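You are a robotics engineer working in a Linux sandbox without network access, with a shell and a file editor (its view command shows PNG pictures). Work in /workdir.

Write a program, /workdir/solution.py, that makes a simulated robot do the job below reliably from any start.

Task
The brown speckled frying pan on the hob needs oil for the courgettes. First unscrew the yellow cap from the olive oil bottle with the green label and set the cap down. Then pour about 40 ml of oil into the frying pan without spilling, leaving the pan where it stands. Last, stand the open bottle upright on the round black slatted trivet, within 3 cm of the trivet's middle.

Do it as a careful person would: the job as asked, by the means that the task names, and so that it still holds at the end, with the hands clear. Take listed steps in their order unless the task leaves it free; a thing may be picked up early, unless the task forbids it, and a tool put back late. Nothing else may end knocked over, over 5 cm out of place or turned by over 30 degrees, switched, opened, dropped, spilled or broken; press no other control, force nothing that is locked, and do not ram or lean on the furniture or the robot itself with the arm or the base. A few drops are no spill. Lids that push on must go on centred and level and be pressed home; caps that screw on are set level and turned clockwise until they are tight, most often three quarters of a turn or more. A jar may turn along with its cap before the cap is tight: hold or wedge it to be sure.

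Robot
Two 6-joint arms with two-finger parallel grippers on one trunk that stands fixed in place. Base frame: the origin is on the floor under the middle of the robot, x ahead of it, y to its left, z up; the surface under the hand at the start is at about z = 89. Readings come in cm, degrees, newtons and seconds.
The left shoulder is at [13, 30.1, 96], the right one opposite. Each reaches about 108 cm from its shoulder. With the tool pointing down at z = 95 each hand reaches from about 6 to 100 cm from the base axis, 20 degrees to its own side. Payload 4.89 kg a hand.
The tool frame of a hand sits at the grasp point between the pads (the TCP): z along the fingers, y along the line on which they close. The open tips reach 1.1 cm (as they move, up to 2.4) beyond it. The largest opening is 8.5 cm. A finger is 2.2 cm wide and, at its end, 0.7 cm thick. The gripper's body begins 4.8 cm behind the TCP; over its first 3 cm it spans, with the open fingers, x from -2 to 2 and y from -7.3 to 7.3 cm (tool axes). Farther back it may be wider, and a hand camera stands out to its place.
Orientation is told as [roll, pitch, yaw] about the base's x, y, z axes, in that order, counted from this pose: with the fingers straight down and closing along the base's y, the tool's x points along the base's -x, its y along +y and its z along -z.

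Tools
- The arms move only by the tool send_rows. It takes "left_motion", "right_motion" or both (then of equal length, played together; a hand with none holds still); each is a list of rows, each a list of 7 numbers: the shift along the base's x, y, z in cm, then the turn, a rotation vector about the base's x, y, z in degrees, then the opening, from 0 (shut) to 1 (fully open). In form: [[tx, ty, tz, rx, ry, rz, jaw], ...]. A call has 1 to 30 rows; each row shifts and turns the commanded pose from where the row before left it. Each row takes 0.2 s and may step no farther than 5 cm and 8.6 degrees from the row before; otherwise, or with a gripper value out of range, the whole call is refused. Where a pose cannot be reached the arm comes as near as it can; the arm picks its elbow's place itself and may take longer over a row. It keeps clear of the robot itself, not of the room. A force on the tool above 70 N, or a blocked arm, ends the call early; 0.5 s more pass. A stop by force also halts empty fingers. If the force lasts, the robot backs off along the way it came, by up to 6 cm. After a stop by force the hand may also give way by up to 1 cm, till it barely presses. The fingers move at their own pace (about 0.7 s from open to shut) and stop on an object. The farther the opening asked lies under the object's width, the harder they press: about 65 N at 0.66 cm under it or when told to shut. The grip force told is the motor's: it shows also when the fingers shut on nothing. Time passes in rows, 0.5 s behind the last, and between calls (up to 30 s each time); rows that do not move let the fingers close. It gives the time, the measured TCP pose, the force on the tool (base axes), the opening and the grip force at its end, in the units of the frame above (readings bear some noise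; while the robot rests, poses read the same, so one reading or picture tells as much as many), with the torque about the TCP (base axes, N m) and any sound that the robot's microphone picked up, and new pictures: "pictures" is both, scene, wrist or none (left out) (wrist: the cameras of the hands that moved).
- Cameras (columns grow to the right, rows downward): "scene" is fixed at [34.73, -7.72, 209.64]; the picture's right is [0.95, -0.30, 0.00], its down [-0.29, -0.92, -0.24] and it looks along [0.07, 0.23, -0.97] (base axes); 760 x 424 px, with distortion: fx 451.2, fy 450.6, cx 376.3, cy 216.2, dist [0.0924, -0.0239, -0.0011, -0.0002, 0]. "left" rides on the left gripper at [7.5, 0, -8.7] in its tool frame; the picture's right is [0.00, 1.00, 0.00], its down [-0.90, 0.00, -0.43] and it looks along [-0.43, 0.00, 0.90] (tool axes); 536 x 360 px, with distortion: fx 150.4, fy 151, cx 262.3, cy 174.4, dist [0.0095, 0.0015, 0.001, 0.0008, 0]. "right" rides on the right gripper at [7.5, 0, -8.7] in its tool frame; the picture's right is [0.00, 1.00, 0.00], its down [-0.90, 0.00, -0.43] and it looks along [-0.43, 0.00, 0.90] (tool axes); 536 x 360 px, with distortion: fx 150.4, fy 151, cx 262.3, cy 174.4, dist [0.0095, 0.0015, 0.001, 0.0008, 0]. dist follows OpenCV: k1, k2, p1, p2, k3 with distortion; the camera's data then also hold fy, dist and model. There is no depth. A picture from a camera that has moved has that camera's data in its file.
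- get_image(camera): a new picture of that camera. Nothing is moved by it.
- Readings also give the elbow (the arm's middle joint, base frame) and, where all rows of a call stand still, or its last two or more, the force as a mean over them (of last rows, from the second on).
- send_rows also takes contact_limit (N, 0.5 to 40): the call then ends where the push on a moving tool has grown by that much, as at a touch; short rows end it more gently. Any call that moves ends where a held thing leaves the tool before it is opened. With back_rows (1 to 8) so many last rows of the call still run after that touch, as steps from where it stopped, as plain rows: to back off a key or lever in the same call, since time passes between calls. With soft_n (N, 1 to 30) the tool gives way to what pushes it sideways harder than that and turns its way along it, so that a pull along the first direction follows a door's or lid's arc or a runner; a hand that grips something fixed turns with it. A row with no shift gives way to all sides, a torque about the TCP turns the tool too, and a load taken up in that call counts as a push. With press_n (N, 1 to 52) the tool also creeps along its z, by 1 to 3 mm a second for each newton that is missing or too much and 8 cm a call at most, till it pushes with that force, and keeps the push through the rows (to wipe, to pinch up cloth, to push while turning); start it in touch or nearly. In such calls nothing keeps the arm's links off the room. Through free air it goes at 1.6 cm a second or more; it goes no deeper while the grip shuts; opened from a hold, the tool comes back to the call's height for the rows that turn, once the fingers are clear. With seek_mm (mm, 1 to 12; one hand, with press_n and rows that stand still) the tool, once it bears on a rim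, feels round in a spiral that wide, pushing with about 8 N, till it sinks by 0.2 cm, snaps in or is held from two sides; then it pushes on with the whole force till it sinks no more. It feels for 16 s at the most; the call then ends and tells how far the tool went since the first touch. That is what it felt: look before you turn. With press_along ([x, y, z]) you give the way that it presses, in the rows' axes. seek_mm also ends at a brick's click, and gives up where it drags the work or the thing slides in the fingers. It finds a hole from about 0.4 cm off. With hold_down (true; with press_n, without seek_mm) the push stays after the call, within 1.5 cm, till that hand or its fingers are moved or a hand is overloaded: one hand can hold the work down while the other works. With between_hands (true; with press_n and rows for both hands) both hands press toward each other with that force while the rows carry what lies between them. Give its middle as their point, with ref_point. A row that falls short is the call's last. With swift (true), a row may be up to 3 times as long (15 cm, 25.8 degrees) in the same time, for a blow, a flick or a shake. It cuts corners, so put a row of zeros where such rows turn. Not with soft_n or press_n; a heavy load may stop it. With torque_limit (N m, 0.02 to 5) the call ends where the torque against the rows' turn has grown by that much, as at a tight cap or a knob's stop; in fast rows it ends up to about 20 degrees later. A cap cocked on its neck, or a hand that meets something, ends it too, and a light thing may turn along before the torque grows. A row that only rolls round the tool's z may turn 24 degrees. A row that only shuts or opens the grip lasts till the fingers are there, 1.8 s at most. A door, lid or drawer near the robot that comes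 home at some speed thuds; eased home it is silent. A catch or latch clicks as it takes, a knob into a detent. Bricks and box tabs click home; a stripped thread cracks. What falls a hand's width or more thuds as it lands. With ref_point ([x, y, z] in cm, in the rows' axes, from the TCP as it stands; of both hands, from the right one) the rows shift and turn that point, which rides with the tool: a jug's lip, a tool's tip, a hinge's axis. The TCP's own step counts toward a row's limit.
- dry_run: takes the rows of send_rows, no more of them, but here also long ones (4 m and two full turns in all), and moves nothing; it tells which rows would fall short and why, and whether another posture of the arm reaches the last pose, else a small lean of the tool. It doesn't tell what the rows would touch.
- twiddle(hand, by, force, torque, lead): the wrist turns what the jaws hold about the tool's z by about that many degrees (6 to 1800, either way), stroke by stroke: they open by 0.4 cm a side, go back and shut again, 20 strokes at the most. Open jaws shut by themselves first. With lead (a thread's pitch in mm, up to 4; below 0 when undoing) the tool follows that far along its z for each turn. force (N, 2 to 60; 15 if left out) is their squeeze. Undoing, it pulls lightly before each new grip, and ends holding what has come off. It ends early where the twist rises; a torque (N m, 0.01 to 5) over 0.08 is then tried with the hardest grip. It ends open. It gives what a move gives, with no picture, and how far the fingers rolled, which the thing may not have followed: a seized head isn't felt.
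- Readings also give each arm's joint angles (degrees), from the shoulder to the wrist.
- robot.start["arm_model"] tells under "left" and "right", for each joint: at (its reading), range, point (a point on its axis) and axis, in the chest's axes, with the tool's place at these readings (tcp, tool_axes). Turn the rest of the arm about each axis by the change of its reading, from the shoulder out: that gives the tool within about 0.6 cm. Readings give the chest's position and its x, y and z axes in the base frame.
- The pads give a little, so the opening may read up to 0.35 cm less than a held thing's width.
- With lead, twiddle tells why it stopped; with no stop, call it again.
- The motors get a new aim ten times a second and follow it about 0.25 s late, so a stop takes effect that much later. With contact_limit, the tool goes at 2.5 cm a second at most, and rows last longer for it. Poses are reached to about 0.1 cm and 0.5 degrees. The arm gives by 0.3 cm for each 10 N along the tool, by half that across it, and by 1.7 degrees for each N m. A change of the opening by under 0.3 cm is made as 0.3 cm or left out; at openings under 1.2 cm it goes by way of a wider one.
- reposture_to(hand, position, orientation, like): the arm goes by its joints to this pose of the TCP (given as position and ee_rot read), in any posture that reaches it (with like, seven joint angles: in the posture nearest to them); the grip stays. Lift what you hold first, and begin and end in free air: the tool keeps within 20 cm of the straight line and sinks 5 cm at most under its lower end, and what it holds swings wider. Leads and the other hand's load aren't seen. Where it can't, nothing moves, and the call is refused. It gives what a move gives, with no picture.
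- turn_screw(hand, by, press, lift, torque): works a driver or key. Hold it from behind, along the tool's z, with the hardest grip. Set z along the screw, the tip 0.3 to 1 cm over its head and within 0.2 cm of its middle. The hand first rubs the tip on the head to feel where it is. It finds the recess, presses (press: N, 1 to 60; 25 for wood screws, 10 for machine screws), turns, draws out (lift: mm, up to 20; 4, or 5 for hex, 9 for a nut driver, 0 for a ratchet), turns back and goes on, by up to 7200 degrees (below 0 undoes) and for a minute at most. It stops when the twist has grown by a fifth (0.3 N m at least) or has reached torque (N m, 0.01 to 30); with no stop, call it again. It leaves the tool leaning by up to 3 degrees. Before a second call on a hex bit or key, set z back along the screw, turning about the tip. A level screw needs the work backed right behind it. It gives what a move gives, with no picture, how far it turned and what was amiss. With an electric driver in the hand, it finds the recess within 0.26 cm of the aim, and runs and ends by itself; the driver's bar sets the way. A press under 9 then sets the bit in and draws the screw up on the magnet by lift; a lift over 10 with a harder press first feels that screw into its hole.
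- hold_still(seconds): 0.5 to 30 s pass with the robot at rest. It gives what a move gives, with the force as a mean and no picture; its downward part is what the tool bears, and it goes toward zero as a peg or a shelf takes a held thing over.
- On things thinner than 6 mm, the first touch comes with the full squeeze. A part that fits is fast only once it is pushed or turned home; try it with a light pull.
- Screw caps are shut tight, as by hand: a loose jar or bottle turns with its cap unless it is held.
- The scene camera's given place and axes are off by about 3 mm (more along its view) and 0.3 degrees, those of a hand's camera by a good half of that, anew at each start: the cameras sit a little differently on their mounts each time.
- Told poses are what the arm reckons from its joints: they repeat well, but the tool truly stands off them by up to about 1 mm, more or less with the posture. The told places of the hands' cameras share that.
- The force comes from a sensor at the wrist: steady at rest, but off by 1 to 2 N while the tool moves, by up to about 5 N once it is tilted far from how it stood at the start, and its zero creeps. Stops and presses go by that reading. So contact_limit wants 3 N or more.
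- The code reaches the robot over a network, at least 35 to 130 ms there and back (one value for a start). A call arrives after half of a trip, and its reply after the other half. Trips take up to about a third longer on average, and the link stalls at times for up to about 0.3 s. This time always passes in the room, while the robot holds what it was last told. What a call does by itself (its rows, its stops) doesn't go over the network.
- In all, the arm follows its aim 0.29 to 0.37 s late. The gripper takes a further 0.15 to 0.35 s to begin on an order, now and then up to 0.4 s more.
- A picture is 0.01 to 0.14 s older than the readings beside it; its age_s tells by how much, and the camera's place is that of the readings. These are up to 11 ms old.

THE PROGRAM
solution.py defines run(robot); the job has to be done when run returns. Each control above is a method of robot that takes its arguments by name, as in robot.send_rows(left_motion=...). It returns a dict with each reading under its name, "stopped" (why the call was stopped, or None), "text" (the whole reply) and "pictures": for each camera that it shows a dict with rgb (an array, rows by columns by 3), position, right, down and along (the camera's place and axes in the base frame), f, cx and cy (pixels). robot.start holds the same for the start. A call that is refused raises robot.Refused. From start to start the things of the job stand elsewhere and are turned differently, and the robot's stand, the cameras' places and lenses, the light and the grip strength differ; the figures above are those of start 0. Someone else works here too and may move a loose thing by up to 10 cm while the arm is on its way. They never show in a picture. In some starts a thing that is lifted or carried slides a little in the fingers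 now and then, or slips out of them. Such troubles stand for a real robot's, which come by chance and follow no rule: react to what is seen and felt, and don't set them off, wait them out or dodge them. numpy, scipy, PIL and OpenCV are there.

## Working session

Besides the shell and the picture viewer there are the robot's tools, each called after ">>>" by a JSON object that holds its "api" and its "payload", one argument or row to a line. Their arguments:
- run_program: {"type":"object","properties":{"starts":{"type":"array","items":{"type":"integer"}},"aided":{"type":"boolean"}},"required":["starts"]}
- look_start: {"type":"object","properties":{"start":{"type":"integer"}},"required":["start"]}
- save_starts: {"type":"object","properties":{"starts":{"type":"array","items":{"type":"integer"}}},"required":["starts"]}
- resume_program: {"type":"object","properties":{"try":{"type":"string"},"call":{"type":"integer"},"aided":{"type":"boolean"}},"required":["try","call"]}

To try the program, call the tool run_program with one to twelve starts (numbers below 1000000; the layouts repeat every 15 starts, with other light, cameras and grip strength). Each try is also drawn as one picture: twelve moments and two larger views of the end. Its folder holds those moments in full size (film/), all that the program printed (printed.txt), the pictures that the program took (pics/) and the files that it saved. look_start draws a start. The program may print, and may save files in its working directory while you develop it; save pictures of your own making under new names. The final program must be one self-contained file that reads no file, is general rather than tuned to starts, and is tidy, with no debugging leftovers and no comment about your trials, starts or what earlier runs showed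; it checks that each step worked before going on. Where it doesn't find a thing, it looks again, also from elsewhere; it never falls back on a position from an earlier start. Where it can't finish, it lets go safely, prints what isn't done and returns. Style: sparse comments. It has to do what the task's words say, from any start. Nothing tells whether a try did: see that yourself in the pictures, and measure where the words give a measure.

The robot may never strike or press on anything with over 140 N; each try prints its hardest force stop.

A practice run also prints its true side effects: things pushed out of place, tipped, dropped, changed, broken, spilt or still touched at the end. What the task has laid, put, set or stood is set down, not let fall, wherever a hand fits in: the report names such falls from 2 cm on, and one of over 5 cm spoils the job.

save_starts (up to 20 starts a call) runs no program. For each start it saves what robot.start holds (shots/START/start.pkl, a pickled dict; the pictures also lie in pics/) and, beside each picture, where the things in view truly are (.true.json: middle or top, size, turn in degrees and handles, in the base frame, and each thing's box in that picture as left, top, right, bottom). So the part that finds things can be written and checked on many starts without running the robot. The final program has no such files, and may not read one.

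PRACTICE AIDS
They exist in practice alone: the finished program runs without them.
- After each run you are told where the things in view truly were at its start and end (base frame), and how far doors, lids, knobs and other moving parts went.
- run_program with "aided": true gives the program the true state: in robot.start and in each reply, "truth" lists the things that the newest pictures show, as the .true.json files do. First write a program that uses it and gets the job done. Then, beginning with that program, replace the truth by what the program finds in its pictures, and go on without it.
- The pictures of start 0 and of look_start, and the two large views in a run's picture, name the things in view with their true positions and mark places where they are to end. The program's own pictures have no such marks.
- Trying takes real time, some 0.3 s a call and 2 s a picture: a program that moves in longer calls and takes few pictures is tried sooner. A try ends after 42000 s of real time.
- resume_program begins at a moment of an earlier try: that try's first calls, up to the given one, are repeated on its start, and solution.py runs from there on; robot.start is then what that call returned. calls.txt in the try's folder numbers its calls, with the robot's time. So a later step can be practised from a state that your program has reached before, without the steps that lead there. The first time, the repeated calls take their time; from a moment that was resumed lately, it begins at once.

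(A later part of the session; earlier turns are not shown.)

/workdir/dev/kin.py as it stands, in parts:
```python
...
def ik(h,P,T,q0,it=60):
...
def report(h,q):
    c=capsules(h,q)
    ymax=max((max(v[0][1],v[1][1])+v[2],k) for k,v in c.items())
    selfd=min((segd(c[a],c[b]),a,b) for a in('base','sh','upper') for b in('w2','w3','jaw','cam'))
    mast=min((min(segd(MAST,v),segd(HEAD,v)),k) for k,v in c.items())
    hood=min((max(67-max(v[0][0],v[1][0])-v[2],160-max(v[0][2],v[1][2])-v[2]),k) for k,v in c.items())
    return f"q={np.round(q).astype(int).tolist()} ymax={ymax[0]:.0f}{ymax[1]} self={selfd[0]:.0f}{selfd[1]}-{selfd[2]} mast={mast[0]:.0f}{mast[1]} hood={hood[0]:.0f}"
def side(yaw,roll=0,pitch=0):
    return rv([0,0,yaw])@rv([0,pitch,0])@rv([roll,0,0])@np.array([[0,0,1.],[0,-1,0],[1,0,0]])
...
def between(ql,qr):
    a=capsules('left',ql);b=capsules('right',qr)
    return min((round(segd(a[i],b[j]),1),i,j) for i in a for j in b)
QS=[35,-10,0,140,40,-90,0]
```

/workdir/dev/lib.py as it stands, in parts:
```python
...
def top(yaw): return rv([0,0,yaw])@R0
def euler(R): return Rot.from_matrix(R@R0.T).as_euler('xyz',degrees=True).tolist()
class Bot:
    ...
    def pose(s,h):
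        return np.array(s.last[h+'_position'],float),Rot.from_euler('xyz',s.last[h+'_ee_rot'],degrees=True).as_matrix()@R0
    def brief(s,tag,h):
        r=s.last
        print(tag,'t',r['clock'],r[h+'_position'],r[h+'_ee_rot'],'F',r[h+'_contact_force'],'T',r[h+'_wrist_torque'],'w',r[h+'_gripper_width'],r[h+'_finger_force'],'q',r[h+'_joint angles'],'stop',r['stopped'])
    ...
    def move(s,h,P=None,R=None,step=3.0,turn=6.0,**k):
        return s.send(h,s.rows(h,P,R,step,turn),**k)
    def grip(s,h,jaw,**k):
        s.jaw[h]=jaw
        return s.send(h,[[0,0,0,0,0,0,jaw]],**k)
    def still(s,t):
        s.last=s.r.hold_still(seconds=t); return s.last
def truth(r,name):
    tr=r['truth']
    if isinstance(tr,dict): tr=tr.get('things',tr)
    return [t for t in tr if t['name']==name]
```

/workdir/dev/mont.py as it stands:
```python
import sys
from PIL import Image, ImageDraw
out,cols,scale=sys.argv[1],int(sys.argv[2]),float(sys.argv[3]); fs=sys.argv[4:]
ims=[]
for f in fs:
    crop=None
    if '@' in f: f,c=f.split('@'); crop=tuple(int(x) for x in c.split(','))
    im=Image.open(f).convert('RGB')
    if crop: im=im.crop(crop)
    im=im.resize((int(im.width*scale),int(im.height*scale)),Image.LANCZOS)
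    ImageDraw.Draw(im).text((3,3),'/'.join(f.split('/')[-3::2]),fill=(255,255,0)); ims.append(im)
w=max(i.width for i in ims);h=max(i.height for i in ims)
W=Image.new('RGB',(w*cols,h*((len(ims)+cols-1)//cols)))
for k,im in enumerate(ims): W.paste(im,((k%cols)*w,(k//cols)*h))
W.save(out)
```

View /tmp/a.png

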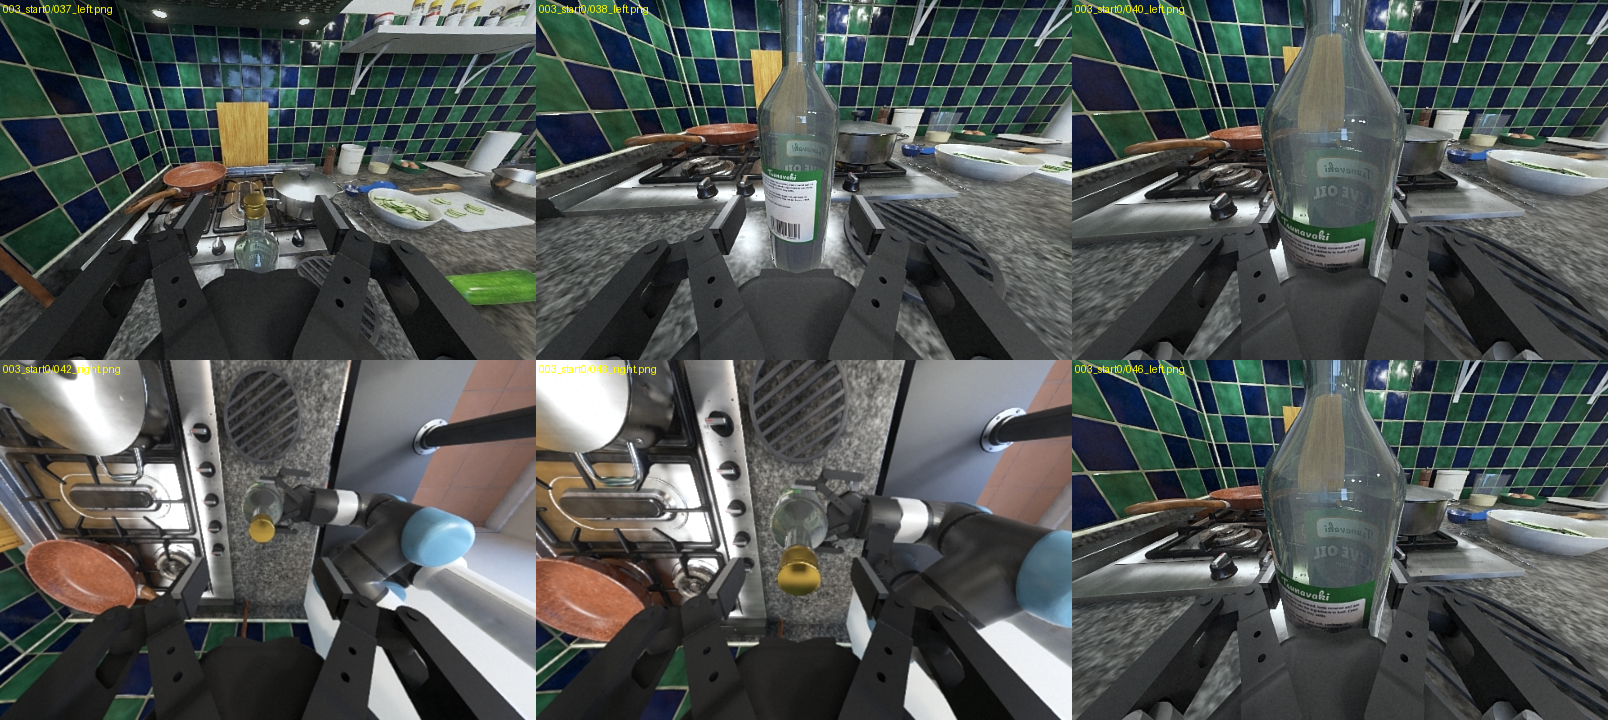

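```bash
cd /workdir/dev && python3 -c "
from kin import *
q=QS
for P,yaw,roll in [((41,14,101),-5,0),((41,14,116),-5,0),((60,20,116),0,0),((90,26,116),0,0),((91,25,110),0,-60),((92,24,110),0,-90),((102,29,110),0,-90)]:
    q,ok=ik('left',P,side(yaw,roll),q); print(P,ok,report('left',q))
ql,_=ik('left',(92,24,110),side(0,-85),q)
def aim(P,tgt,up):
    z=np.array(tgt,float)-P; z/=np.linalg.norm(z); x=np.array(up,float)-z*(np.dot(up,z)); x/=np.linalg.norm(x); return np.c_[x,np.cross(z,x),z]
for P in [(80,8,125),(75,5,122),(72,12,130),(85,5,120)]:
  for up in [(0,0,1),(0,0,-1),(1,0,0),(-1,0,0)]:
    q,ok=ik('right',np.array(P,float),aim(np.array(P,float),(93,40,102),up),[30,30,0,50,120,90,0]); print(P,up,ok,report('right',q),between(ql,q))
"
```

```text
(41, 14, 101) True q=[39, -5, 0, 139, 44, -124, 0] ymax=49elbow self=13sh-w3 mast=17w3 hood=38
(41, 14, 116) True q=[39, -18, 0, 123, 15, -124, 0] ymax=56elbow self=18upper-w3 mast=18w3 hood=33
(60, 20, 116) True q=[15, -4, 0, 112, 18, -105, 0] ymax=48sh self=24upper-w3 mast=14elbow hood=24
(90, 26, 116) True q=[2, 31, 0, 69, 10, -92, 0] ymax=48sh self=29upper-w2 mast=19sh hood=23
(91, 25, 110) True q=[3, 34, 0, 72, 16, -93, 60] ymax=48sh self=29upper-w2 mast=19sh hood=25
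(92, 24, 110) True q=[4, 36, 0, 69, 15, -94, 90] ymax=48sh self=29upper-w2 mast=19sh hood=26
(102, 29, 110) True q=[0, 50, 0, 44, 5, -90, 90] ymax=48sh self=29upper-w2 mast=19sh hood=31
(80, 8, 125) (0, 0, 1) True q=[15, 37, 0, 50, 129, 48, 144] ymax=11tipb self=28upper-w2 mast=18sh hood=16 (np.float64(11.2), 'w2', 'tipb')
(80, 8, 125) (0, 0, -1) True q=[15, 37, 0, 50, 129, 48, -36] ymax=11tipa self=28upper-w2 mast=18sh hood=16 (np.float64(11.2), 'w2', 'tipa')
(80, 8, 125) (1, 0, 0) True q=[15, 37, 0, 50, 129, 48, -139] ymax=12tipb self=28upper-w2 mast=18sh hood=16 (np.float64(14.0), 'w2', 'tipb')
(80, 8, 125) (-1, 0, 0) True q=[15, 37, 0, 50, 129, 48, 41] ymax=12tipa self=28upper-w2 mast=18sh hood=16 (np.float64(14.0), 'w2', 'tipa')
(75, 5, 122) (0, 0, 1) True q=[13, 27, 0, 75, 155, 47, 152] ymax=8tipb self=29upper-w2 mast=18sh hood=22 (np.float64(11.8), 'w2', 'tipb')
(75, 5, 122) (0, 0, -1) True q=[13, 27, 0, 75, 155, 47, -28] ymax=8tipa self=29upper-w2 mast=18sh hood=22 (np.float64(11.8), 'w2', 'tipa')
(75, 5, 122) (1, 0, 0) True q=[13, 27, 0, 75, 155, 47, -131] ymax=8tipb self=29upper-w2 mast=18sh hood=22 (np.float64(13.3), 'w2', 'tipb')
(75, 5, 122) (-1, 0, 0) True q=[13, 27, 0, 75, 155, 47, 49] ymax=8tipa self=29upper-w2 mast=18sh hood=22 (np.float64(13.3), 'w2', 'tipa')
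(72, 12, 130) (0, 0, 1) True q=[24, 28, 0, 56, 131, 68, 161] ymax=16tipb self=28upper-w2 mast=19sh hood=9 (np.float64(6.9), 'w2', 'tipb')
(72, 12, 130) (0, 0, -1) True q=[24, 28, 0, 56, 131, 68, -19] ymax=16tipa self=28upper-w2 mast=19sh hood=9 (np.float64(6.9), 'w2', 'tipa')
(72, 12, 130) (1, 0, 0) True q=[24, 28, 0, 56, 131, 68, -134] ymax=16tipb self=28upper-w2 mast=19sh hood=9 (np.float64(9.6), 'w2', 'tipb')
(72, 12, 130) (-1, 0, 0) True q=[24, 28, 0, 56, 131, 68, 46] ymax=16tipa self=28upper-w2 mast=19sh hood=9 (np.float64(9.6), 'w2', 'tipa')
(85, 5, 120) (0, 0, 1) True q=[9, 45, 0, 46, 129, 34, 132] ymax=7tipb self=28upper-w2 mast=18sh hood=24 (np.float64(15.3), 'w3', 'tipb')
(85, 5, 120) (0, 0, -1) True q=[9, 45, 0, 46, 129, 34, -48] ymax=7tipa self=28upper-w2 mast=18sh hood=24 (np.float64(15.3), 'w3', 'tipa')
(85, 5, 120) (1, 0, 0) True q=[9, 45, 0, 46, 129, 34, -143] ymax=8tipb self=28upper-w2 mast=18sh hood=24 (np.float64(15.4), 'jaw', 'tipb')
(85, 5, 120) (-1, 0, 0) True q=[9, 45, 0, 46, 129, 34, 37] ymax=8tipa self=28upper-w2 mast=18sh hood=24 (np.float64(15.4), 'jaw', 'tipa')
```

```bash
cd /workdir/dev && cat >> lib.py <<'EOF'
def aim(P,tgt,up):
    z=np.array(tgt,float)-P; z/=np.linalg.norm(z); x=np.array(up,float)-z*(np.dot(up,z)); x/=np.linalg.norm(x); return np.c_[x,np.cross(z,x),z]
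def weigh(b,t=2):
    return np.array(b.still(t)['left_mean force'])
EOF
cat > e3.py <<'EOF'
def run(robot):
    b=Bot(robot); b.jaw={'left':0,'right':0}
    p,R=b.pose('right')
    b.move('right',p+[0,0,4],step=1); b.brief('capup','right')
    b.move('right',[36,-19,121.5],top(90),turn=8); 
    b.move('right',[36,-19,93],top(90)); b.brief('low','right')
    b.move('right',[36,-19,89.5],step=0.3,contact_limit=4,pictures='wrist'); b.brief('capdown','right')
    b.grip('right',0.6); b.move('right',[36,-19,120],pictures='wrist'); print(truth(b.last,'lid'))
    b.jaw['right']=1
    print('rest',weigh(b))
    b.move('left',[41.05,14.05,104],step=1); b.brief('lift','left')
    print('lifted',weigh(b))
    b.move('left',[44,14.05,112],step=2);b.move('left',[60,20,116],side(0),step=2); b.move('left',[90,26,116],step=2,pictures='both'); b.brief('over','left')
    b.move('right',[60,-10,125],aim(np.array([60,-10,125.]),(75,0,89),(-1,0,0)))
    P=np.array([80,6,123.]); b.move('right',P,aim(P,(93,40,102),(-1,0,0)),pictures='wrist'); b.brief('watch','right')
    b.move('left',[91,25,111],side(0,-60),step=2,turn=4,pictures='both'); b.brief('tilt','left')
    for t in [0.5]*10+[2]*20+[10]*12:
        f=weigh(b,t); print(t,b.last['clock'],f,b.last['right_mean force'],b.last['left_wrist_torque'])
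EOF
cat lib.py e3.py > ../solution.py
```

```text
(no output)
```

>>> {"api": "resume_program", "payload": {
  "try": "003_start0",
  "call": 31,
  "aided": true
}}

```text
start 0: the program ran to its end; ended at 436 s after 57 calls; force stops 2, the hardest at 247 N; side effects: none; picture: runs/004_start0/film.png
truly, at the start (base frame, cm): olive oil bottle middle [40.9, 23.3, 102.9], turned 61.0 degrees; frying pan middle [85.6, 43.0, 97.2], turned 159.0 degrees; trivet top [41.1, -2.2, 90.8], turned -149.0 degrees; yellow gas valve middle [47.0, 55.9, 116.8], turned to 0.0 degrees (shut 0.0, open 90.0); lid middle [40.9, 23.3, 116.1], turned 61.0 degrees; straight courgette middle [38.6, -39.9, 91.5], turned -90.0 degrees; courgette slice middle [59.6, -37.2, 92.7], turned -118.0 degrees; front left knob middle [55.4, 32.4, 91.7], turned to 0.0 degrees (shut 0.0, open 170.0); courgette slice middle [59.1, -40.2, 92.2], turned -133.0 degrees; courgette slice middle [61.7, -36.4, 92.6], turned -128.0 degrees; courgette slice middle [62.5, -36.4, 92.5], turned -128.0 degrees; courgette slice middle [58.2, -42.9, 91.3], turned -73.0 degrees
truly, at the end (base frame, cm): olive oil bottle middle [35.8, -19.0, 102.9], turned 63.0 degrees; frying pan middle [85.6, 43.0, 97.2], turned 159.0 degrees; trivet top [41.1, -2.2, 90.8], turned -149.0 degrees; long burner cap middle [83.0, 16.3, 91.8], turned -90.0 degrees; long-burner pan support middle [83.3, 16.4, 91.5], turned -90.0 degrees; long burner crown middle [83.0, 16.3, 91.2], turned -90.0 degrees; bamboo chopping board middle [113.4, 15.6, 111.5], turned -90.0 degrees; steel lid middle [71.3, -5.8, 103.8], turned -90.0 degrees; wok pan support middle [83.2, 40.3, 91.5], turned -90.0 degrees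; steel pot middle [71.3, -5.8, 97.7], turned -87.0 degrees; tiny burner cap middle [71.3, 39.9, 91.9], turned -90.0 degrees; wok burner head middle [71.3, 39.9, 91.2], turned -90.0 degrees; two-burner pan support middle [83.2, -7.3, 91.5], turned -90.0 degrees; round burner cap middle [95.1, -7.0, 91.8], turned -90.0 degrees; round burner crown middle [95.1, -7.0, 91.2], turned -90.0 degrees; back right knob middle [55.4, 8.4, 91.7], turned to 0.0 degrees (shut 0.0, open 170.0)
truly, parts that move: yellow gas valve turns from 0 (shut) to 90 (open) degrees: 0 at the start, 0 to 0 on the way, 0 at the end; front left knob turns from 0 (shut) to 170 (open) degrees: 0 at the start, 0 to 0 on the way, 0 at the end; middle knob turns from 0 (shut) to 170 (open) degrees: 0 at the start, 0 to 0 on the way, 0 at the end; back right knob turns from 0 (shut) to 170 (open) degrees: 0 at the start, 0 to 0 on the way, 0 at the end; back left knob turns from 0 (shut) to 170 (open) degrees: 0 at the start, 0 to 0 on the way, 0 at the end; front right knob turns from 0 (shut) to 170 (open) degrees: 0 at the start, 0 to 0 on the way, 0 at the end; hood fan switch slides from 0 (shut) to 20 (open) mm: 0 at the start, 0 to 0 on the way, 0 at the end; hood light switch slides from 0 (shut) to 20 (open) mm: 20 at the start, 20 to 20 on the way, 20 at the end
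-1.04, 0.01] [-0.09, 0.19, 0.64]
0.5 253.3 [-0.43 -5.04  1.91] [-0.18, -1.08, 0.02] [-0.1, 0.17, 0.65]
0.5 254.4 [-0.41 -5.04  1.9 ] [-0.17, -1.05, 0.04] [-0.1, 0.2, 0.68]
0.5 255.5 [-0.43 -5.04  1.91] [-0.16, -1.06, 0.05] [-0.1, 0.19, 0.64]
0.5 256.6 [-0.41 -5.02  1.9 ] [-0.17, -1.06, 0.07] [-0.1, 0.19, 0.63]
2 259.2 [-0.43 -5.03  1.9 ] [-0.17, -1.07, 0.04] [-0.1, 0.24, 0.66]
2 261.8 [-0.43 -5.02  1.88] [-0.2, -1.07, 0.02] [-0.11, 0.2, 0.66]
2 264.4 [-0.42 -5.    1.91] [-0.18, -1.08, 0.02] [-0.09, 0.2, 0.66]
2 267.0 [-0.44 -5.04  1.92] [-0.19, -1.07, 0.03] [-0.09, 0.14, 0.62]
2 269.6 [-0.53 -5.01  1.82] [-0.2, -1.09, 0.01] [-0.1, 0.18, 0.65]
2 272.2 [-0.52 -5.03  1.86] [-0.21, -1.09, 0.02] [-0.11, 0.14, 0.64]
2 274.8 [-0.52 -5.03  1.84] [-0.21, -1.1, 0.01] [-0.1, 0.16, 0.64]
2 277.4 [-0.48 -5.    1.82] [-0.23, -1.08, -0.01] [-0.09, 0.16, 0.67]
2 280.0 [-0.51 -4.95  1.8 ] [-0.22, -1.09, -0.01] [-0.1, 0.19, 0.61]
2 282.6 [-0.46 -4.97  1.79] [-0.22, -1.09, 0.0] [-0.1, 0.21, 0.63]
2 285.2 [-0.44 -4.97  1.77] [-0.26, -1.09, 0.01] [-0.1, 0.16, 0.63]
2 287.8 [-0.41 -4.99  1.78] [-0.24, -1.08, 0.01] [-0.1, 0.18, 0.65]
2 290.4 [-0.35 -5.    1.79] [-0.26, -1.09, 0.04] [-0.09, 0.16, 0.65]
2 293.0 [-0.34 -5.03  1.79] [-0.26, -1.11, 0.06] [-0.1, 0.19, 0.63]
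2 295.6 [-0.37 -5.02  1.78] [-0.26, -1.11, 0.08] [-0.1, 0.16, 0.65]
2 298.2 [-0.4  -5.01  1.77] [-0.25, -1.11, 0.06] [-0.09, 0.15, 0.66]
2 300.9 [-0.41 -4.98  1.79] [-0.24, -1.11, 0.07] [-0.1, 0.18, 0.64]
2 303.5 [-0.39 -4.95  1.81] [-0.22, -1.09, 0.07] [-0.1, 0.14, 0.65]
2 306.1 [-0.41 -4.95  1.8 ] [-0.2, -1.13, 0.08] [-0.09, 0.17, 0.65]
2 308.7 [-0.38 -4.98  1.8 ] [-0.2, -1.14, 0.08] [-0.1, 0.2, 0.63]
10 319.3 [-0.37 -5.07  1.91] [-0.23, -1.12, 0.05] [-0.1, 0.19, 0.67]
10 329.9 [-0.28 -5.09  1.95] [-0.24, -1.13, 0.07] [-0.1, 0.18, 0.68]
10 340.5 [-0.27 -5.15  1.92] [-0.23, -1.07, 0.06] [-0.1, 0.15, 0.7]
10 351.1 [-0.29 -5.1   1.9 ] [-0.2, -1.01, 0.05] [-0.1, 0.15, 0.71]
10 361.7 [-0.22 -5.17  1.89] [-0.22, -1.0, 0.07] [-0.1, 0.19, 0.68]
10 372.3 [-0.17 -5.15  1.95] [-0.26, -1.01, 0.08] [-0.1, 0.19, 0.64]
10 382.9 [-0.21 -5.14  1.92] [-0.28, -1.03, 0.1] [-0.11, 0.21, 0.66]
10 393.5 [-0.3  -5.02  1.91] [-0.31, -1.01, 0.07] [-0.1, 0.25, 0.62]
10 404.1 [-0.28 -5.01  1.95] [-0.36, -1.03, 0.09] [-0.11, 0.2, 0.63]
10 414.7 [-0.2  -4.89  1.94] [-0.42, -1.02, 0.12] [-0.11, 0.19, 0.61]
10 425.3 [-0.16 -4.8   1.92] [-0.42, -0.99, 0.15] [-0.1, 0.23, 0.59]
10 435.9 [-0.13 -4.81  1.91] [-0.45, -1.04, 0.15] [-0.11, 0.19, 0.63]
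```

```bash
cd /workdir/runs/004_start0; head -12 printed.txt | cut -c1-450; ls pics
```

```text
capup t 210.3 [41.05, 13.99, 121.08] [-0.2, 0.1, -159.9] F [0.0, 0.0, -7.0] T [0.0, -0.01, 0.01] w 3.19 64.9 q [46.2, 23.2, 0.0, 51.8, 75.2, 89.9, -153.9] stop None
low t 215.2 [36.03, -18.91, 117.94] [-0.3, -0.3, 90.0] F [0.6, -0.1, -6.2] T [0.0, -0.1, 0.01] w 3.19 64.4 q [16.6, -18.5, 0.0, 100.0, 81.8, 89.8, -73.4] stop stopped in row 4 (right hand): the force on the tool passed its limit at 83 N (the readings are from after the stop); the commanded pose is now the measured one
capdown t 216.3 [36.01, -18.94, 117.94] [-0.2, -0.4, 90.0] F [-0.5, -0.2, -5.7] T [0.05, -0.06, -0.01] w 3.19 64.9 q [16.6, -18.6, 0.0, 100.0, 81.7, 89.7, -73.5] stop stopped in row 2 (right hand): the force on the tool changed by as much as was asked; the commanded pose now lies on the row's line, as far along as the tool got
[{'name': 'lid', 'centre': [35.8, -19.0, 116.1], 'size': [3.3, 3.3, 2.0], 'yaw': 63.0, 'tilt': 0, 'foot_top_z': [115.1, 117.1]}]
rest [-0.38 -4.85  1.49]
lift t 224.7 [41.1, 14.13, 104.01] [70.9, 89.4, -113.0] F [-0.5, -5.2, 1.1] T [-0.09, 0.07, 0.66] w 0.0 33.9 q [39.2, -8.0, 0.0, 135.7, 37.5, -125.3, 0.7] stop None
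lifted [-0.55 -5.04  1.21]
over t 235.4 [90.02, 25.95, 116.0] [23.8, 89.8, -156.4] F [-0.5, -5.0, 1.7] T [-0.11, 0.17, 0.62] w 0.0 33.7 q [2.4, 30.8, 0.0, 68.6, 9.2, -92.2, 0.1] stop None
watch t 241.8 [79.97, 5.99, 123.09] [59.5, -9.5, -15.0] F [-0.5, -0.7, -0.1] T [0.12, -0.07, 0.0] w 8.48 0.1 q [12.4, 35.6, 0.0, 57.7, 136.6, 43.4, 41.3] stop None
tilt t 245.6 [91.08, 25.06, 110.91] [90.0, 30.1, -89.8] F [-0.5, -5.1, 2.1] T [-0.09, 0.22, 0.66] w 0.0 33.8 q [3.4, 34.2, 0.0, 70.9, 15.1, -93.6, 59.9] stop None
0.5 246.7 [-0.53 -4.93  1.93] [-0.18, -1.06, 0.03] [-0.1, 0.21, 0.62]
0.5 247.8 [-0.48 -4.96  1.92] [-0.18, -1.03, 0.0] [-0.1, 0.15, 0.68]
054_right.json
054_right.png
061_left.json
061_left.png
061_scene.json
061_scene.png
063_right.json
063_right.png
064_left.json
064_left.png
064_scene.json
064_scene.png
```

View /workdir/runs/004_start0/film.png

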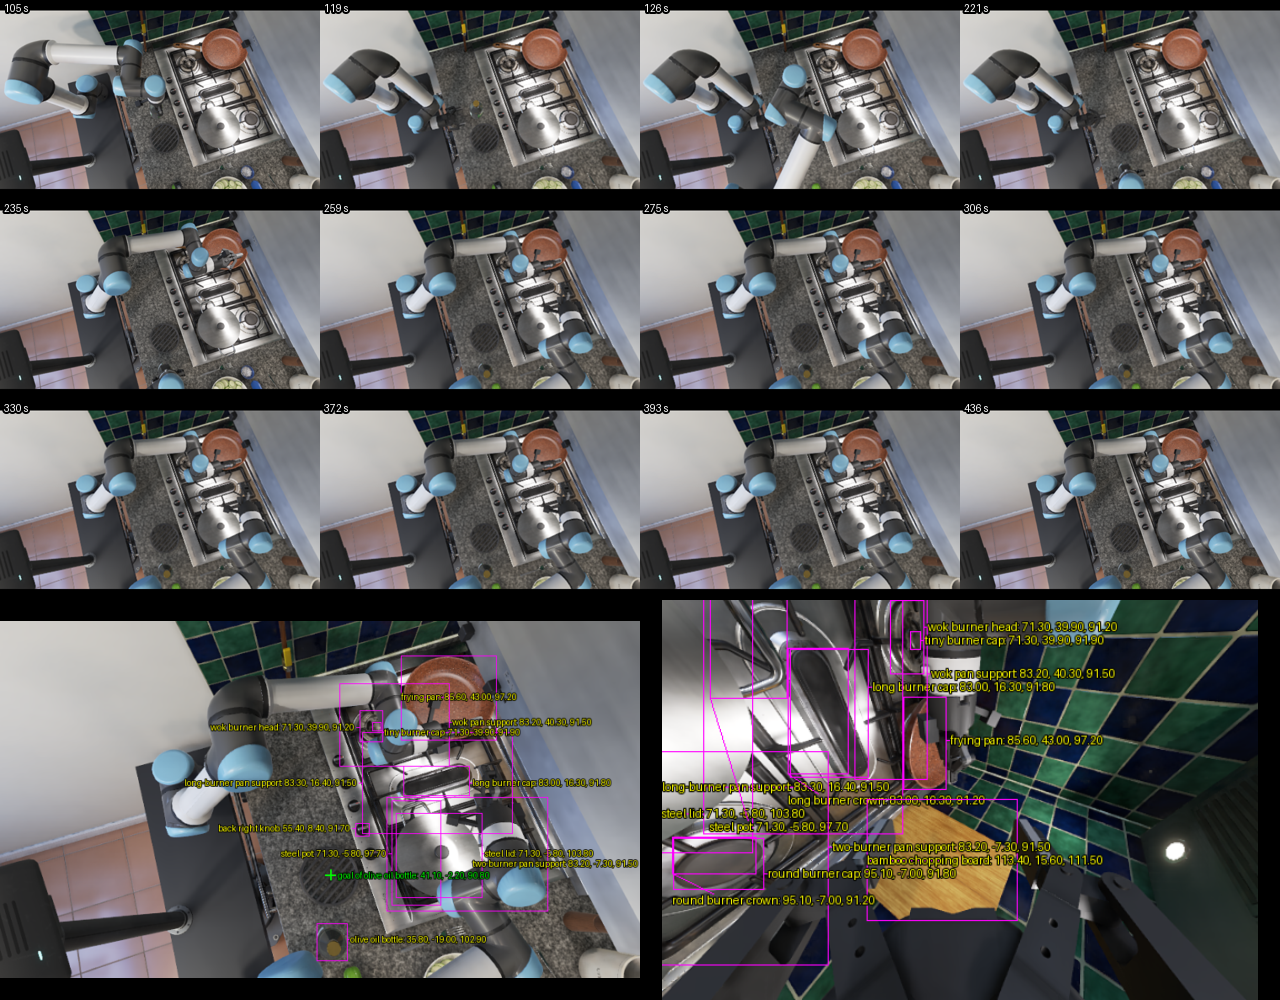

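```bash
cd /workdir/dev && python3 -c "
from kin import *
def path(pts,q=QS):
    for P,yaw in pts:
        q,ok=ik('left',np.array(P,float),side(yaw),q); print(P,yaw,ok,report('left',q))
path([((45,5,130),-20),((45,-3,125),-15),((42,-3,103),-10),((37,0,101),-5),((37,12,101),0),((45,12,101),0),((45,12,104),0),((52,12,112),0)])
print()
path([((37,12.5,101),-5),((37,13.5,101),-10),((37,11,101),8)])
"
cat > e4.py <<'EOF'
def run(robot):
    b=Bot(robot)
    cap=np.array(truth(robot.start,'lid')[0]['centre'])
    b.move('left',[cap[0],cap[1],126],top(0))
    b.move('left',[cap[0],cap[1],116.3],step=2,contact_limit=8)
    b.grip('left',0)
    b.move('left',[cap[0],cap[1],118.3],step=0.5)
    b.move('left',[45,12,118.3],step=1.5)
    b.move('left',[45,12,115.3],step=0.3,contact_limit=9); b.brief('down','left')
    B=b.pose('left')[0]; B[2]=101
    b.grip('left',1); b.move('left',[45,12,128])
    b.move('left',[38,10,130],top(0))
    b.last=robot.reposture_to(hand='left',position=[45,5,130],orientation=euler(side(-20)),like=[37,-12,0,99,-4,-107,0])
    b.move('left',[45,-3,125],side(-15)); b.move('left',[42,-3,103],side(-10)); b.move('left',[37,0,101],side(-5))
    b.move('left',B-[8,0,0],side(0),pictures='wrist'); b.brief('pre','left')
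    b.move('left',B,side(0),step=1,contact_limit=4)
    b.grip('left',0); b.brief('grip','left')
    b.move('right',[B[0],B[1],125],top(90))
    b.move('right',[B[0],B[1],116.6],step=2,contact_limit=8)
    b.last=robot.twiddle(hand='right',by=-900,force=60,torque=2.5,lead=-3); b.brief('tw','right'); b.jaw['right']=0
    p,R=b.pose('right')
    b.move('right',p+[0,0,4],step=1); b.brief('capup','right')
    if b.last['right_contact_force'][2]<-2: return
    b.move('right',[36,-19,121.5],top(90),turn=8)
    b.move('right',[36,-19,94],top(90)); b.brief('low','right')
    b.move('right',[36,-19,89.5],step=0.3,contact_limit=4,pictures='wrist'); b.brief('capdown','right')
    b.grip('right',0.6); b.move('right',[36,-19,120],pictures='wrist'); print(truth(b.last,'lid'))
    b.jaw['right']=1
    print('rest',weigh(b))
    b.move('left',B+[0,0,3],step=1); b.brief('lift','left')
    print('lifted',weigh(b))
    b.move('left',[52,12,112],step=2);b.move('left',[60,20,116],side(0),step=2); b.move('left',[90,26,116],step=2,pictures='both'); b.brief('over','left')
    b.move('right',[60,-10,125],aim(np.array([60,-10,125.]),(75,0,89),(-1,0,0)))
    P=np.array([84,6,121.]); b.move('right',P,aim(P,(93,40,102),(1,0,0)),pictures='wrist'); b.brief('watch','right')
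    b.move('left',[91,25,111],side(0,-60),step=2,turn=4,pictures='both'); b.brief('tilt','left')
    for a in (-60,-30,0,30,60,0,-60):
        b.move('left',[91,25,116],side(0,a),step=2,turn=6); print(a,weigh(b,0.5),weigh(b,0.5),weigh(b,0.5),b.last['left_wrist_torque'],b.last['clock'])
    b.move('left',[91,25,111],side(0,-60),step=2,turn=4)
EOF
cat lib.py e4.py > ../solution.py
```

```text
(45, 5, 130) -20 True q=[37, -12, 0, 99, -4, -107, 0] ymax=53elbow self=25upper-w3 mast=20sh hood=26
(45, -3, 125) -15 True q=[49, 1, 0, 94, 5, -124, 0] ymax=48sh self=28upper-w3 mast=17elbow hood=29
(42, -3, 103) -10 True q=[55, 13, 0, 115, 38, -135, 0] ymax=48sh self=25upper-w2 mast=13elbow hood=34
(37, 0, 101) -5 True q=[61, 13, 0, 120, 42, -146, 0] ymax=48sh self=24upper-w2 mast=7w3 hood=39
(37, 12, 101) 0 True q=[51, 0, 0, 135, 45, -141, 0] ymax=48sh self=16sh-w3 mast=12w3 hood=40
(45, 12, 101) 0 True q=[40, 4, 0, 131, 44, -130, 0] ymax=48sh self=19sh-w3 mast=15elbow hood=34
(45, 12, 104) 0 True q=[40, 0, 0, 129, 39, -130, 0] ymax=48sh self=19upper-w3 mast=16elbow hood=34
(52, 12, 112) 0 True q=[33, -1, 0, 116, 25, -123, 0] ymax=48sh self=24upper-w3 mast=15elbow hood=28

(37, 12.5, 101) -5 True q=[48, -4, 0, 139, 44, -133, 0] ymax=50elbow self=13sh-w3 mast=14w3 hood=41
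(37, 13.5, 101) -10 True q=[42, -9, 0, 143, 43, -122, 0] ymax=52elbow self=10sh-w3 mast=16w3 hood=41
(37, 11, 101) 8 True q=[56, 6, 0, 128, 44, -154, 0] ymax=48sh self=21upper-w2 mast=9w3 hood=39
```

>>> {"api": "run_program", "payload": {
  "starts": [0],
  "aided": true
}}

```text
start 0: the program ran to its end; ended at 151 s after 63 calls; force stops 0; side effects: olive oil tipped; olive oil is still touched; picture: runs/005_start0/film.png
truly, at the start (base frame, cm): olive oil bottle middle [40.9, 23.3, 102.9], turned 61.0 degrees; frying pan middle [85.6, 43.0, 97.2], turned 159.0 degrees; trivet top [41.1, -2.2, 90.8], turned -149.0 degrees; yellow gas valve middle [47.0, 55.9, 116.8], turned to 0.0 degrees (shut 0.0, open 90.0); lid middle [40.9, 23.3, 116.1], turned 61.0 degrees; straight courgette middle [38.6, -39.9, 91.5], turned -90.0 degrees; courgette slice middle [59.6, -37.2, 92.7], turned -118.0 degrees; front left knob middle [55.4, 32.4, 91.7], turned to 0.0 degrees (shut 0.0, open 170.0); courgette slice middle [59.1, -40.2, 92.2], turned -133.0 degrees; courgette slice middle [61.7, -36.4, 92.6], turned -128.0 degrees; courgette slice middle [62.5, -36.4, 92.5], turned -128.0 degrees; courgette slice middle [58.2, -42.9, 91.3], turned -73.0 degrees
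truly, at the end (base frame, cm): olive oil bottle middle [90.9, 26.5, 111.8], turned 45.0 degrees; frying pan middle [85.6, 43.0, 97.2], turned 159.0 degrees; trivet top [41.1, -2.2, 90.8], turned -149.0 degrees; long burner cap middle [83.0, 16.3, 91.8], turned -90.0 degrees; long-burner pan support middle [83.3, 16.4, 91.5], turned -90.0 degrees; long burner crown middle [83.0, 16.3, 91.2], turned -90.0 degrees; bamboo chopping board middle [113.4, 15.6, 111.5], turned -90.0 degrees; steel lid middle [71.3, -5.8, 103.8], turned -90.0 degrees; wok pan support middle [83.2, 40.3, 91.5], turned -90.0 degrees; steel pot middle [71.3, -5.8, 97.7], turned -87.0 degrees; tiny burner cap middle [71.3, 39.9, 91.9], turned -90.0 degrees; wok burner head middle [71.3, 39.9, 91.2], turned -90.0 degrees; two-burner pan support middle [83.2, -7.3, 91.5], turned -90.0 degrees; round burner cap middle [95.1, -7.0, 91.8], turned -90.0 degrees; round burner crown middle [95.1, -7.0, 91.2], turned -90.0 degrees; back left knob middle [55.4, 24.4, 91.7], turned to 0.0 degrees (shut 0.0, open 170.0)
truly, parts that move: yellow gas valve turns from 0 (shut) to 90 (open) degrees: 0 at the start, 0 to 0 on the way, 0 at the end; front left knob turns from 0 (shut) to 170 (open) degrees: 0 at the start, 0 to 0 on the way, 0 at the end; back left knob turns from 0 (shut) to 170 (open) degrees: 0 at the start, 0 to 0 on the way, 0 at the end; middle knob turns from 0 (shut) to 170 (open) degrees: 0 at the start, 0 to 0 on the way, 0 at the end; back right knob turns from 0 (shut) to 170 (open) degrees: 0 at the start, 0 to 0 on the way, 0 at the end; front right knob turns from 0 (shut) to 170 (open) degrees: 0 at the start, 0 to 0 on the way, 0 at the end; oven mode dial turns from 0 (shut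) to 270 (open) degrees: 0 at the start, 0 to 0 on the way, 0 at the end; hood fan switch slides from 0 (shut) to 20 (open) mm: 0 at the start, 0 to 0 on the way, 0 at the end
, -141.4, -0.1] stop None
grip t 38.1 [45.04, 12.01, 101.03] [32.4, 90.0, -147.6] F [-2.0, -4.4, 2.2] T [-0.16, 0.28, 0.56] w 7.48 63.2 q [40.1, 3.6, 0.0, 130.8, 44.3, -130.2, 0.0] stop None
tw t 67.8 [45.08, 12.06, 117.53] [0.1, -0.1, -170.1] F [-0.4, 0.2, -0.3] T [-0.02, -0.07, 0.0] w 3.19 64.4 q [42.6, 23.3, 0.0, 56.9, 80.0, 90.0, -147.3] stop it has come off its thread and is still held
capup t 69.3 [45.07, 12.06, 121.52] [0.1, -0.1, -170.1] F [0.6, 0.1, -0.1] T [0.01, 0.07, 0.01] w 3.19 64.7 q [42.6, 24.8, 0.0, 48.6, 73.3, 90.0, -147.3] stop None
low t 75.4 [36.0, -18.99, 93.96] [-0.3, 0.0, 89.9] F [-0.2, 0.1, 0.4] T [-0.03, -0.07, 0.03] w 3.19 65.0 q [16.7, -11.9, 0.0, 131.7, 120.1, 90.1, -73.1] stop None
capdown t 78.2 [36.02, -18.99, 91.3] [-0.2, 0.1, 89.9] F [-0.1, 0.1, 0.8] T [0.01, -0.07, 0.0] w 3.19 64.6 q [16.8, -9.2, 0.0, 134.2, 125.2, 90.1, -73.0] stop stopped in row 11 (right hand): the force on the tool changed by as much as was asked; the commanded pose now lies on the row's line, as far along as the tool got
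[{'name': 'lid', 'centre': [36.0, -18.9, 90.0], 'size': [3.3, 3.3, 2.0], 'yaw': -117.0, 'tilt': 0, 'foot_top_z': [89.0, 91.0]}]
rest [-0.58 -3.61  1.7 ]
lift t 86.4 [45.02, 12.01, 103.98] [-39.3, 90.0, 140.8] F [-0.4, -4.8, -5.5] T [-0.09, 0.15, 0.63] w 7.48 63.6 q [40.1, 0.1, 0.0, 128.6, 38.7, -130.2, 0.0] stop None
lifted [-0.6  -4.88 -5.66]
over t 96.7 [89.95, 26.08, 116.01] [-27.0, 90.0, 153.1] F [-0.5, -4.7, -5.4] T [-0.09, 0.13, 0.59] w 7.48 63.4 q [2.4, 30.7, 0.0, 68.9, 9.6, -92.5, 0.0] stop None
watch t 107.0 [84.03, 5.93, 120.94] [-61.4, 6.0, 168.8] F [-0.2, -0.8, 0.9] T [0.01, -0.01, 0.03] w 8.53 0.1 q [10.6, 43.8, 0.0, 46.8, 128.7, 37.2, -142.2] stop None
tilt t 110.9 [91.09, 24.96, 110.95] [89.9, 30.1, -90.0] F [0.0, -4.3, -5.3] T [0.09, 0.18, 0.57] w 7.48 62.8 q [3.4, 34.3, 0.0, 70.7, 14.9, -93.4, 59.9] stop None
-60 [-0.25 -4.76 -5.33] [-0.26 -4.73 -5.32] [-0.27 -4.8  -5.31] [0.08, 0.18, 0.64] 115.5
-30 [-0.41 -4.69 -5.32] [-0.45 -4.67 -5.43] [-0.45 -4.68 -5.37] [0.04, 0.18, 0.57] 120.8
0 [-0.38 -4.47 -5.33] [-0.38 -4.45 -5.36] [-0.39 -4.45 -5.35] [-0.14, 0.19, 0.57] 126.0
30 [-0.29 -4.49 -5.32] [-0.29 -4.51 -5.36] [-0.3  -4.52 -5.35] [-0.22, 0.13, 0.64] 131.3
60 [-0.32 -4.81 -5.47] [-0.35 -4.89 -5.45] [-0.38 -4.91 -5.47] [-0.29, 0.16, 0.65] 136.7
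0 [-0.55 -4.73 -5.42] [-0.53 -4.73 -5.43] [-0.53 -4.71 -5.42] [-0.1, 0.13, 0.67] 143.1
-60 [-0.52 -4.73 -5.16] [-0.55 -4.75 -5.17] [-0.57 -4.74 -5.17] [0.09, 0.17, 0.6] 149.4
```

```bash
cd /workdir/dev && cat > e5.py <<'EOF'
def run(robot):
    b=Bot(robot); b.jaw={'left':0,'right':1}
    print(b.pose('left'))
    w0=weigh(b,0.5)[2]
    for a in range(62,96,2):
        R=side(0,-a); P=np.array([92,38.5,112.5-max(0,a-66)*0.15])-15.8*R[:,0]
        b.move('left',P,R,step=2,turn=4)
        f=[weigh(b,0.5)[2] for _ in range(3)]
        p,Rm=b.pose('left')
        print(a,round(np.degrees(np.arccos(Rm[2,0])),1),b.last['clock'],f,b.last['left_wrist_torque'])
        if f[-1]-w0>0.12 or a%10==0:
            for c in ('right','left','scene'): robot.get_image(camera=c)
        if f[-1]-w0>0.5: break
    for k in range(8): print(weigh(b,0.5),b.last['clock'])
    R=side(0,-60); b.move('left',np.array([92,38.5,114])-15.8*R[:,0],R,step=2,turn=8)
    print(weigh(b,0.5))
    b.move('left',[80,18,116],side(0),step=2,turn=6,pictures='both'); robot.get_image(camera='right')
    print(truth(b.last,'frying pan'),truth(b.last,'olive oil bottle'),[t['name'] for t in b.last['truth']])
EOF
cat lib.py e5.py > ../solution.py; tail -1 ../runs/005_start0/calls.txt
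```

```text
63 150.7 s send_rows
```

>>> {"api": "resume_program", "payload": {
  "try": "005_start0",
  "call": 63,
  "aided": true
}}

```text
start 0: the program ran to its end; ended at 241 s after 93 calls; force stops 0; side effects: olive oil is still touched; picture: runs/006_start0/film.png
truly, at the start (base frame, cm): olive oil bottle middle [40.9, 23.3, 102.9], turned 61.0 degrees; frying pan middle [85.6, 43.0, 97.2], turned 159.0 degrees; trivet top [41.1, -2.2, 90.8], turned -149.0 degrees; yellow gas valve middle [47.0, 55.9, 116.8], turned to 0.0 degrees (shut 0.0, open 90.0); lid middle [40.9, 23.3, 116.1], turned 61.0 degrees; straight courgette middle [38.6, -39.9, 91.5], turned -90.0 degrees; courgette slice middle [59.6, -37.2, 92.7], turned -118.0 degrees; front left knob middle [55.4, 32.4, 91.7], turned to 0.0 degrees (shut 0.0, open 170.0); courgette slice middle [59.1, -40.2, 92.2], turned -133.0 degrees; courgette slice middle [61.7, -36.4, 92.6], turned -128.0 degrees; courgette slice middle [62.5, -36.4, 92.5], turned -128.0 degrees; courgette slice middle [58.2, -42.9, 91.3], turned -73.0 degrees
truly, at the end (base frame, cm): olive oil bottle middle [79.9, 18.1, 117.6], turned 66.0 degrees; frying pan middle [85.6, 43.0, 97.2], turned 159.0 degrees; trivet top [41.1, -2.2, 90.8], turned -149.0 degrees; long burner cap middle [83.0, 16.3, 91.8], turned -90.0 degrees; long burner crown middle [83.0, 16.3, 91.2], turned -90.0 degrees; long-burner pan support middle [83.3, 16.4, 91.5], turned -90.0 degrees; steel lid middle [71.3, -5.8, 103.8], turned -90.0 degrees; steel pot middle [71.3, -5.8, 97.7], turned -87.0 degrees; bamboo chopping board middle [113.4, 15.6, 111.5], turned -90.0 degrees; two-burner pan support middle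 [83.2, -7.3, 91.5], turned -90.0 degrees; wok pan support middle [83.2, 40.3, 91.5], turned -90.0 degrees; round burner cap middle [95.1, -7.0, 91.8], turned -90.0 degrees; wok burner head middle [71.3, 39.9, 91.2], turned -90.0 degrees; round burner crown middle [95.1, -7.0, 91.2], turned -90.0 degrees; middle knob middle [55.4, 16.4, 91.7], turned to 0.0 degrees (shut 0.0, open 170.0); back left knob middle [55.4, 24.4, 91.7], turned to 0.0 degrees (shut 0.0, open 170.0)
truly, parts that move: yellow gas valve turns from 0 (shut) to 90 (open) degrees: 0 at the start, 0 to 0 on the way, 0 at the end; front left knob turns from 0 (shut) to 170 (open) degrees: 0 at the start, 0 to 0 on the way, 0 at the end; back left knob turns from 0 (shut) to 170 (open) degrees: 0 at the start, 0 to 0 on the way, 0 at the end; middle knob turns from 0 (shut) to 170 (open) degrees: 0 at the start, 0 to 0 on the way, 0 at the end; back right knob turns from 0 (shut) to 170 (open) degrees: 0 at the start, 0 to 0 on the way, 0 at the end; front right knob turns from 0 (shut) to 170 (open) degrees: 0 at the start, 0 to 0 on the way, 0 at the end; oven mode dial turns from 0 (shut) to 270 (open) degrees: 0 at the start, 0 to 0 on the way, 0 at the end; hood fan switch slides from 0 (shut) to 20 (open) mm: 0 at the start, 0 to 0 on the way, 0 at the end
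    [ 8.66895429e-01, -4.98486981e-01,  1.74532837e-03],
       [ 4.98487740e-01,  8.66896749e-01, -2.22044605e-16]]))
62 62.2 156.7 [np.float64(-4.88), np.float64(-4.98), np.float64(-4.98)] [0.1, 0.18, 0.65]
64 63.7 161.2 [np.float64(-5.76), np.float64(-5.76), np.float64(-5.76)] [0.12, 0.11, 0.65]
66 66.1 165.5 [np.float64(-5.68), np.float64(-5.64), np.float64(-5.61)] [0.11, 0.13, 0.66]
68 68.0 169.8 [np.float64(-5.71), np.float64(-5.68), np.float64(-5.65)] [0.11, 0.15, 0.59]
70 69.9 174.0 [np.float64(-5.25), np.float64(-5.24), np.float64(-5.27)] [0.08, 0.19, 0.59]
72 72.2 178.8 [np.float64(-5.26), np.float64(-5.27), np.float64(-5.29)] [0.09, 0.18, 0.61]
74 73.9 183.0 [np.float64(-5.38), np.float64(-5.45), np.float64(-5.4)] [0.09, 0.15, 0.53]
76 75.9 187.2 [np.float64(-5.33), np.float64(-5.31), np.float64(-5.32)] [0.1, 0.14, 0.59]
78 78.1 191.4 [np.float64(-5.49), np.float64(-5.5), np.float64(-5.5)] [0.07, 0.14, 0.6]
80 80.1 195.6 [np.float64(-5.58), np.float64(-5.56), np.float64(-5.56)] [0.04, 0.09, 0.61]
82 82.0 200.2 [np.float64(-5.28), np.float64(-5.27), np.float64(-5.23)] [0.04, 0.16, 0.57]
84 83.8 204.5 [np.float64(-5.56), np.float64(-5.55), np.float64(-5.58)] [0.05, 0.11, 0.66]
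86 86.2 208.7 [np.float64(-5.66), np.float64(-5.67), np.float64(-5.65)] [0.0, 0.11, 0.64]
88 87.8 212.9 [np.float64(-5.63), np.float64(-5.65), np.float64(-5.62)] [0.0, 0.13, 0.59]
90 89.9 217.1 [np.float64(-5.71), np.float64(-5.69), np.float64(-5.66)] [0.02, 0.14, 0.65]
92 92.4 221.7 [np.float64(-5.49), np.float64(-5.43), np.float64(-5.4)] [-0.03, 0.17, 0.62]
94 93.8 225.9 [np.float64(-5.49), np.float64(-5.44), np.float64(-5.34)] [-0.03, 0.08, 0.62]
[-0.5  -5.13 -5.3 ] 227.0
[-0.48 -5.15 -5.26] 228.1
[-0.5  -5.15 -5.22] 229.2
[-0.51 -5.16 -5.16] 230.3
[-0.5  -5.15 -5.15] 231.4
[-0.52 -5.21 -5.13] 232.5
[-0.5  -5.23 -5.1 ] 233.6
[-0.48 -5.26 -5.12] 234.7
[-0.4  -4.7  -4.63]
[{'name': 'frying pan', 'centre': [85.6, 43.0, 97.2], 'size': [47.3, 28.3, 7.4], 'yaw': 159.0, 'tilt': 0, 'foot_top_z': [93.5, 100.9], 'handles': [[72.4, 48.0, 99.1]]}] [{'name': 'olive oil bottle', 'centre': [79.9, 18.1, 117.6], 'size': [7.6, 7.6, 27.8], 'yaw': 66.0, 'tilt': 0, 'foot_top_z': [103.7, 131.5]}] ['olive oil bottle', 'frying pan', 'trivet', 'long burner cap', 'long burner crown', 'long-burner pan support', 'steel lid', 'steel pot', 'bamboo chopping board', 'two-burner pan support', 'wok pan support', 'round burner cap', 'wok burner head', 'round burner crown', 'middle knob', 'back left knob']
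```

```bash
cd /workdir/runs/006_start0; ls pics | grep png | tr '\n' ' '; echo; cat /workdir/solution.py | wc -l
```

```text
090_right.png 091_left.png 092_scene.png 110_right.png 112_left.png 113_scene.png 136_right.png 137_left.png 138_scene.png 160_right.png 161_left.png 163_scene.png 183_left.png 183_scene.png 184_right.png 
62
```

```bash
cd /workdir/dev; P=../runs/006_start0/pics; python3 mont.py /tmp/a.png 3 1 $P/136_right.png $P/160_right.png $P/184_right.png $P/137_left.png $P/161_left.png $P/183_left.png $P/138_scene.png@300,0,760,300 $P/163_scene.png@300,0,760,300 $P/183_scene.png@300,0,760,300
```

```text
(no output)
```

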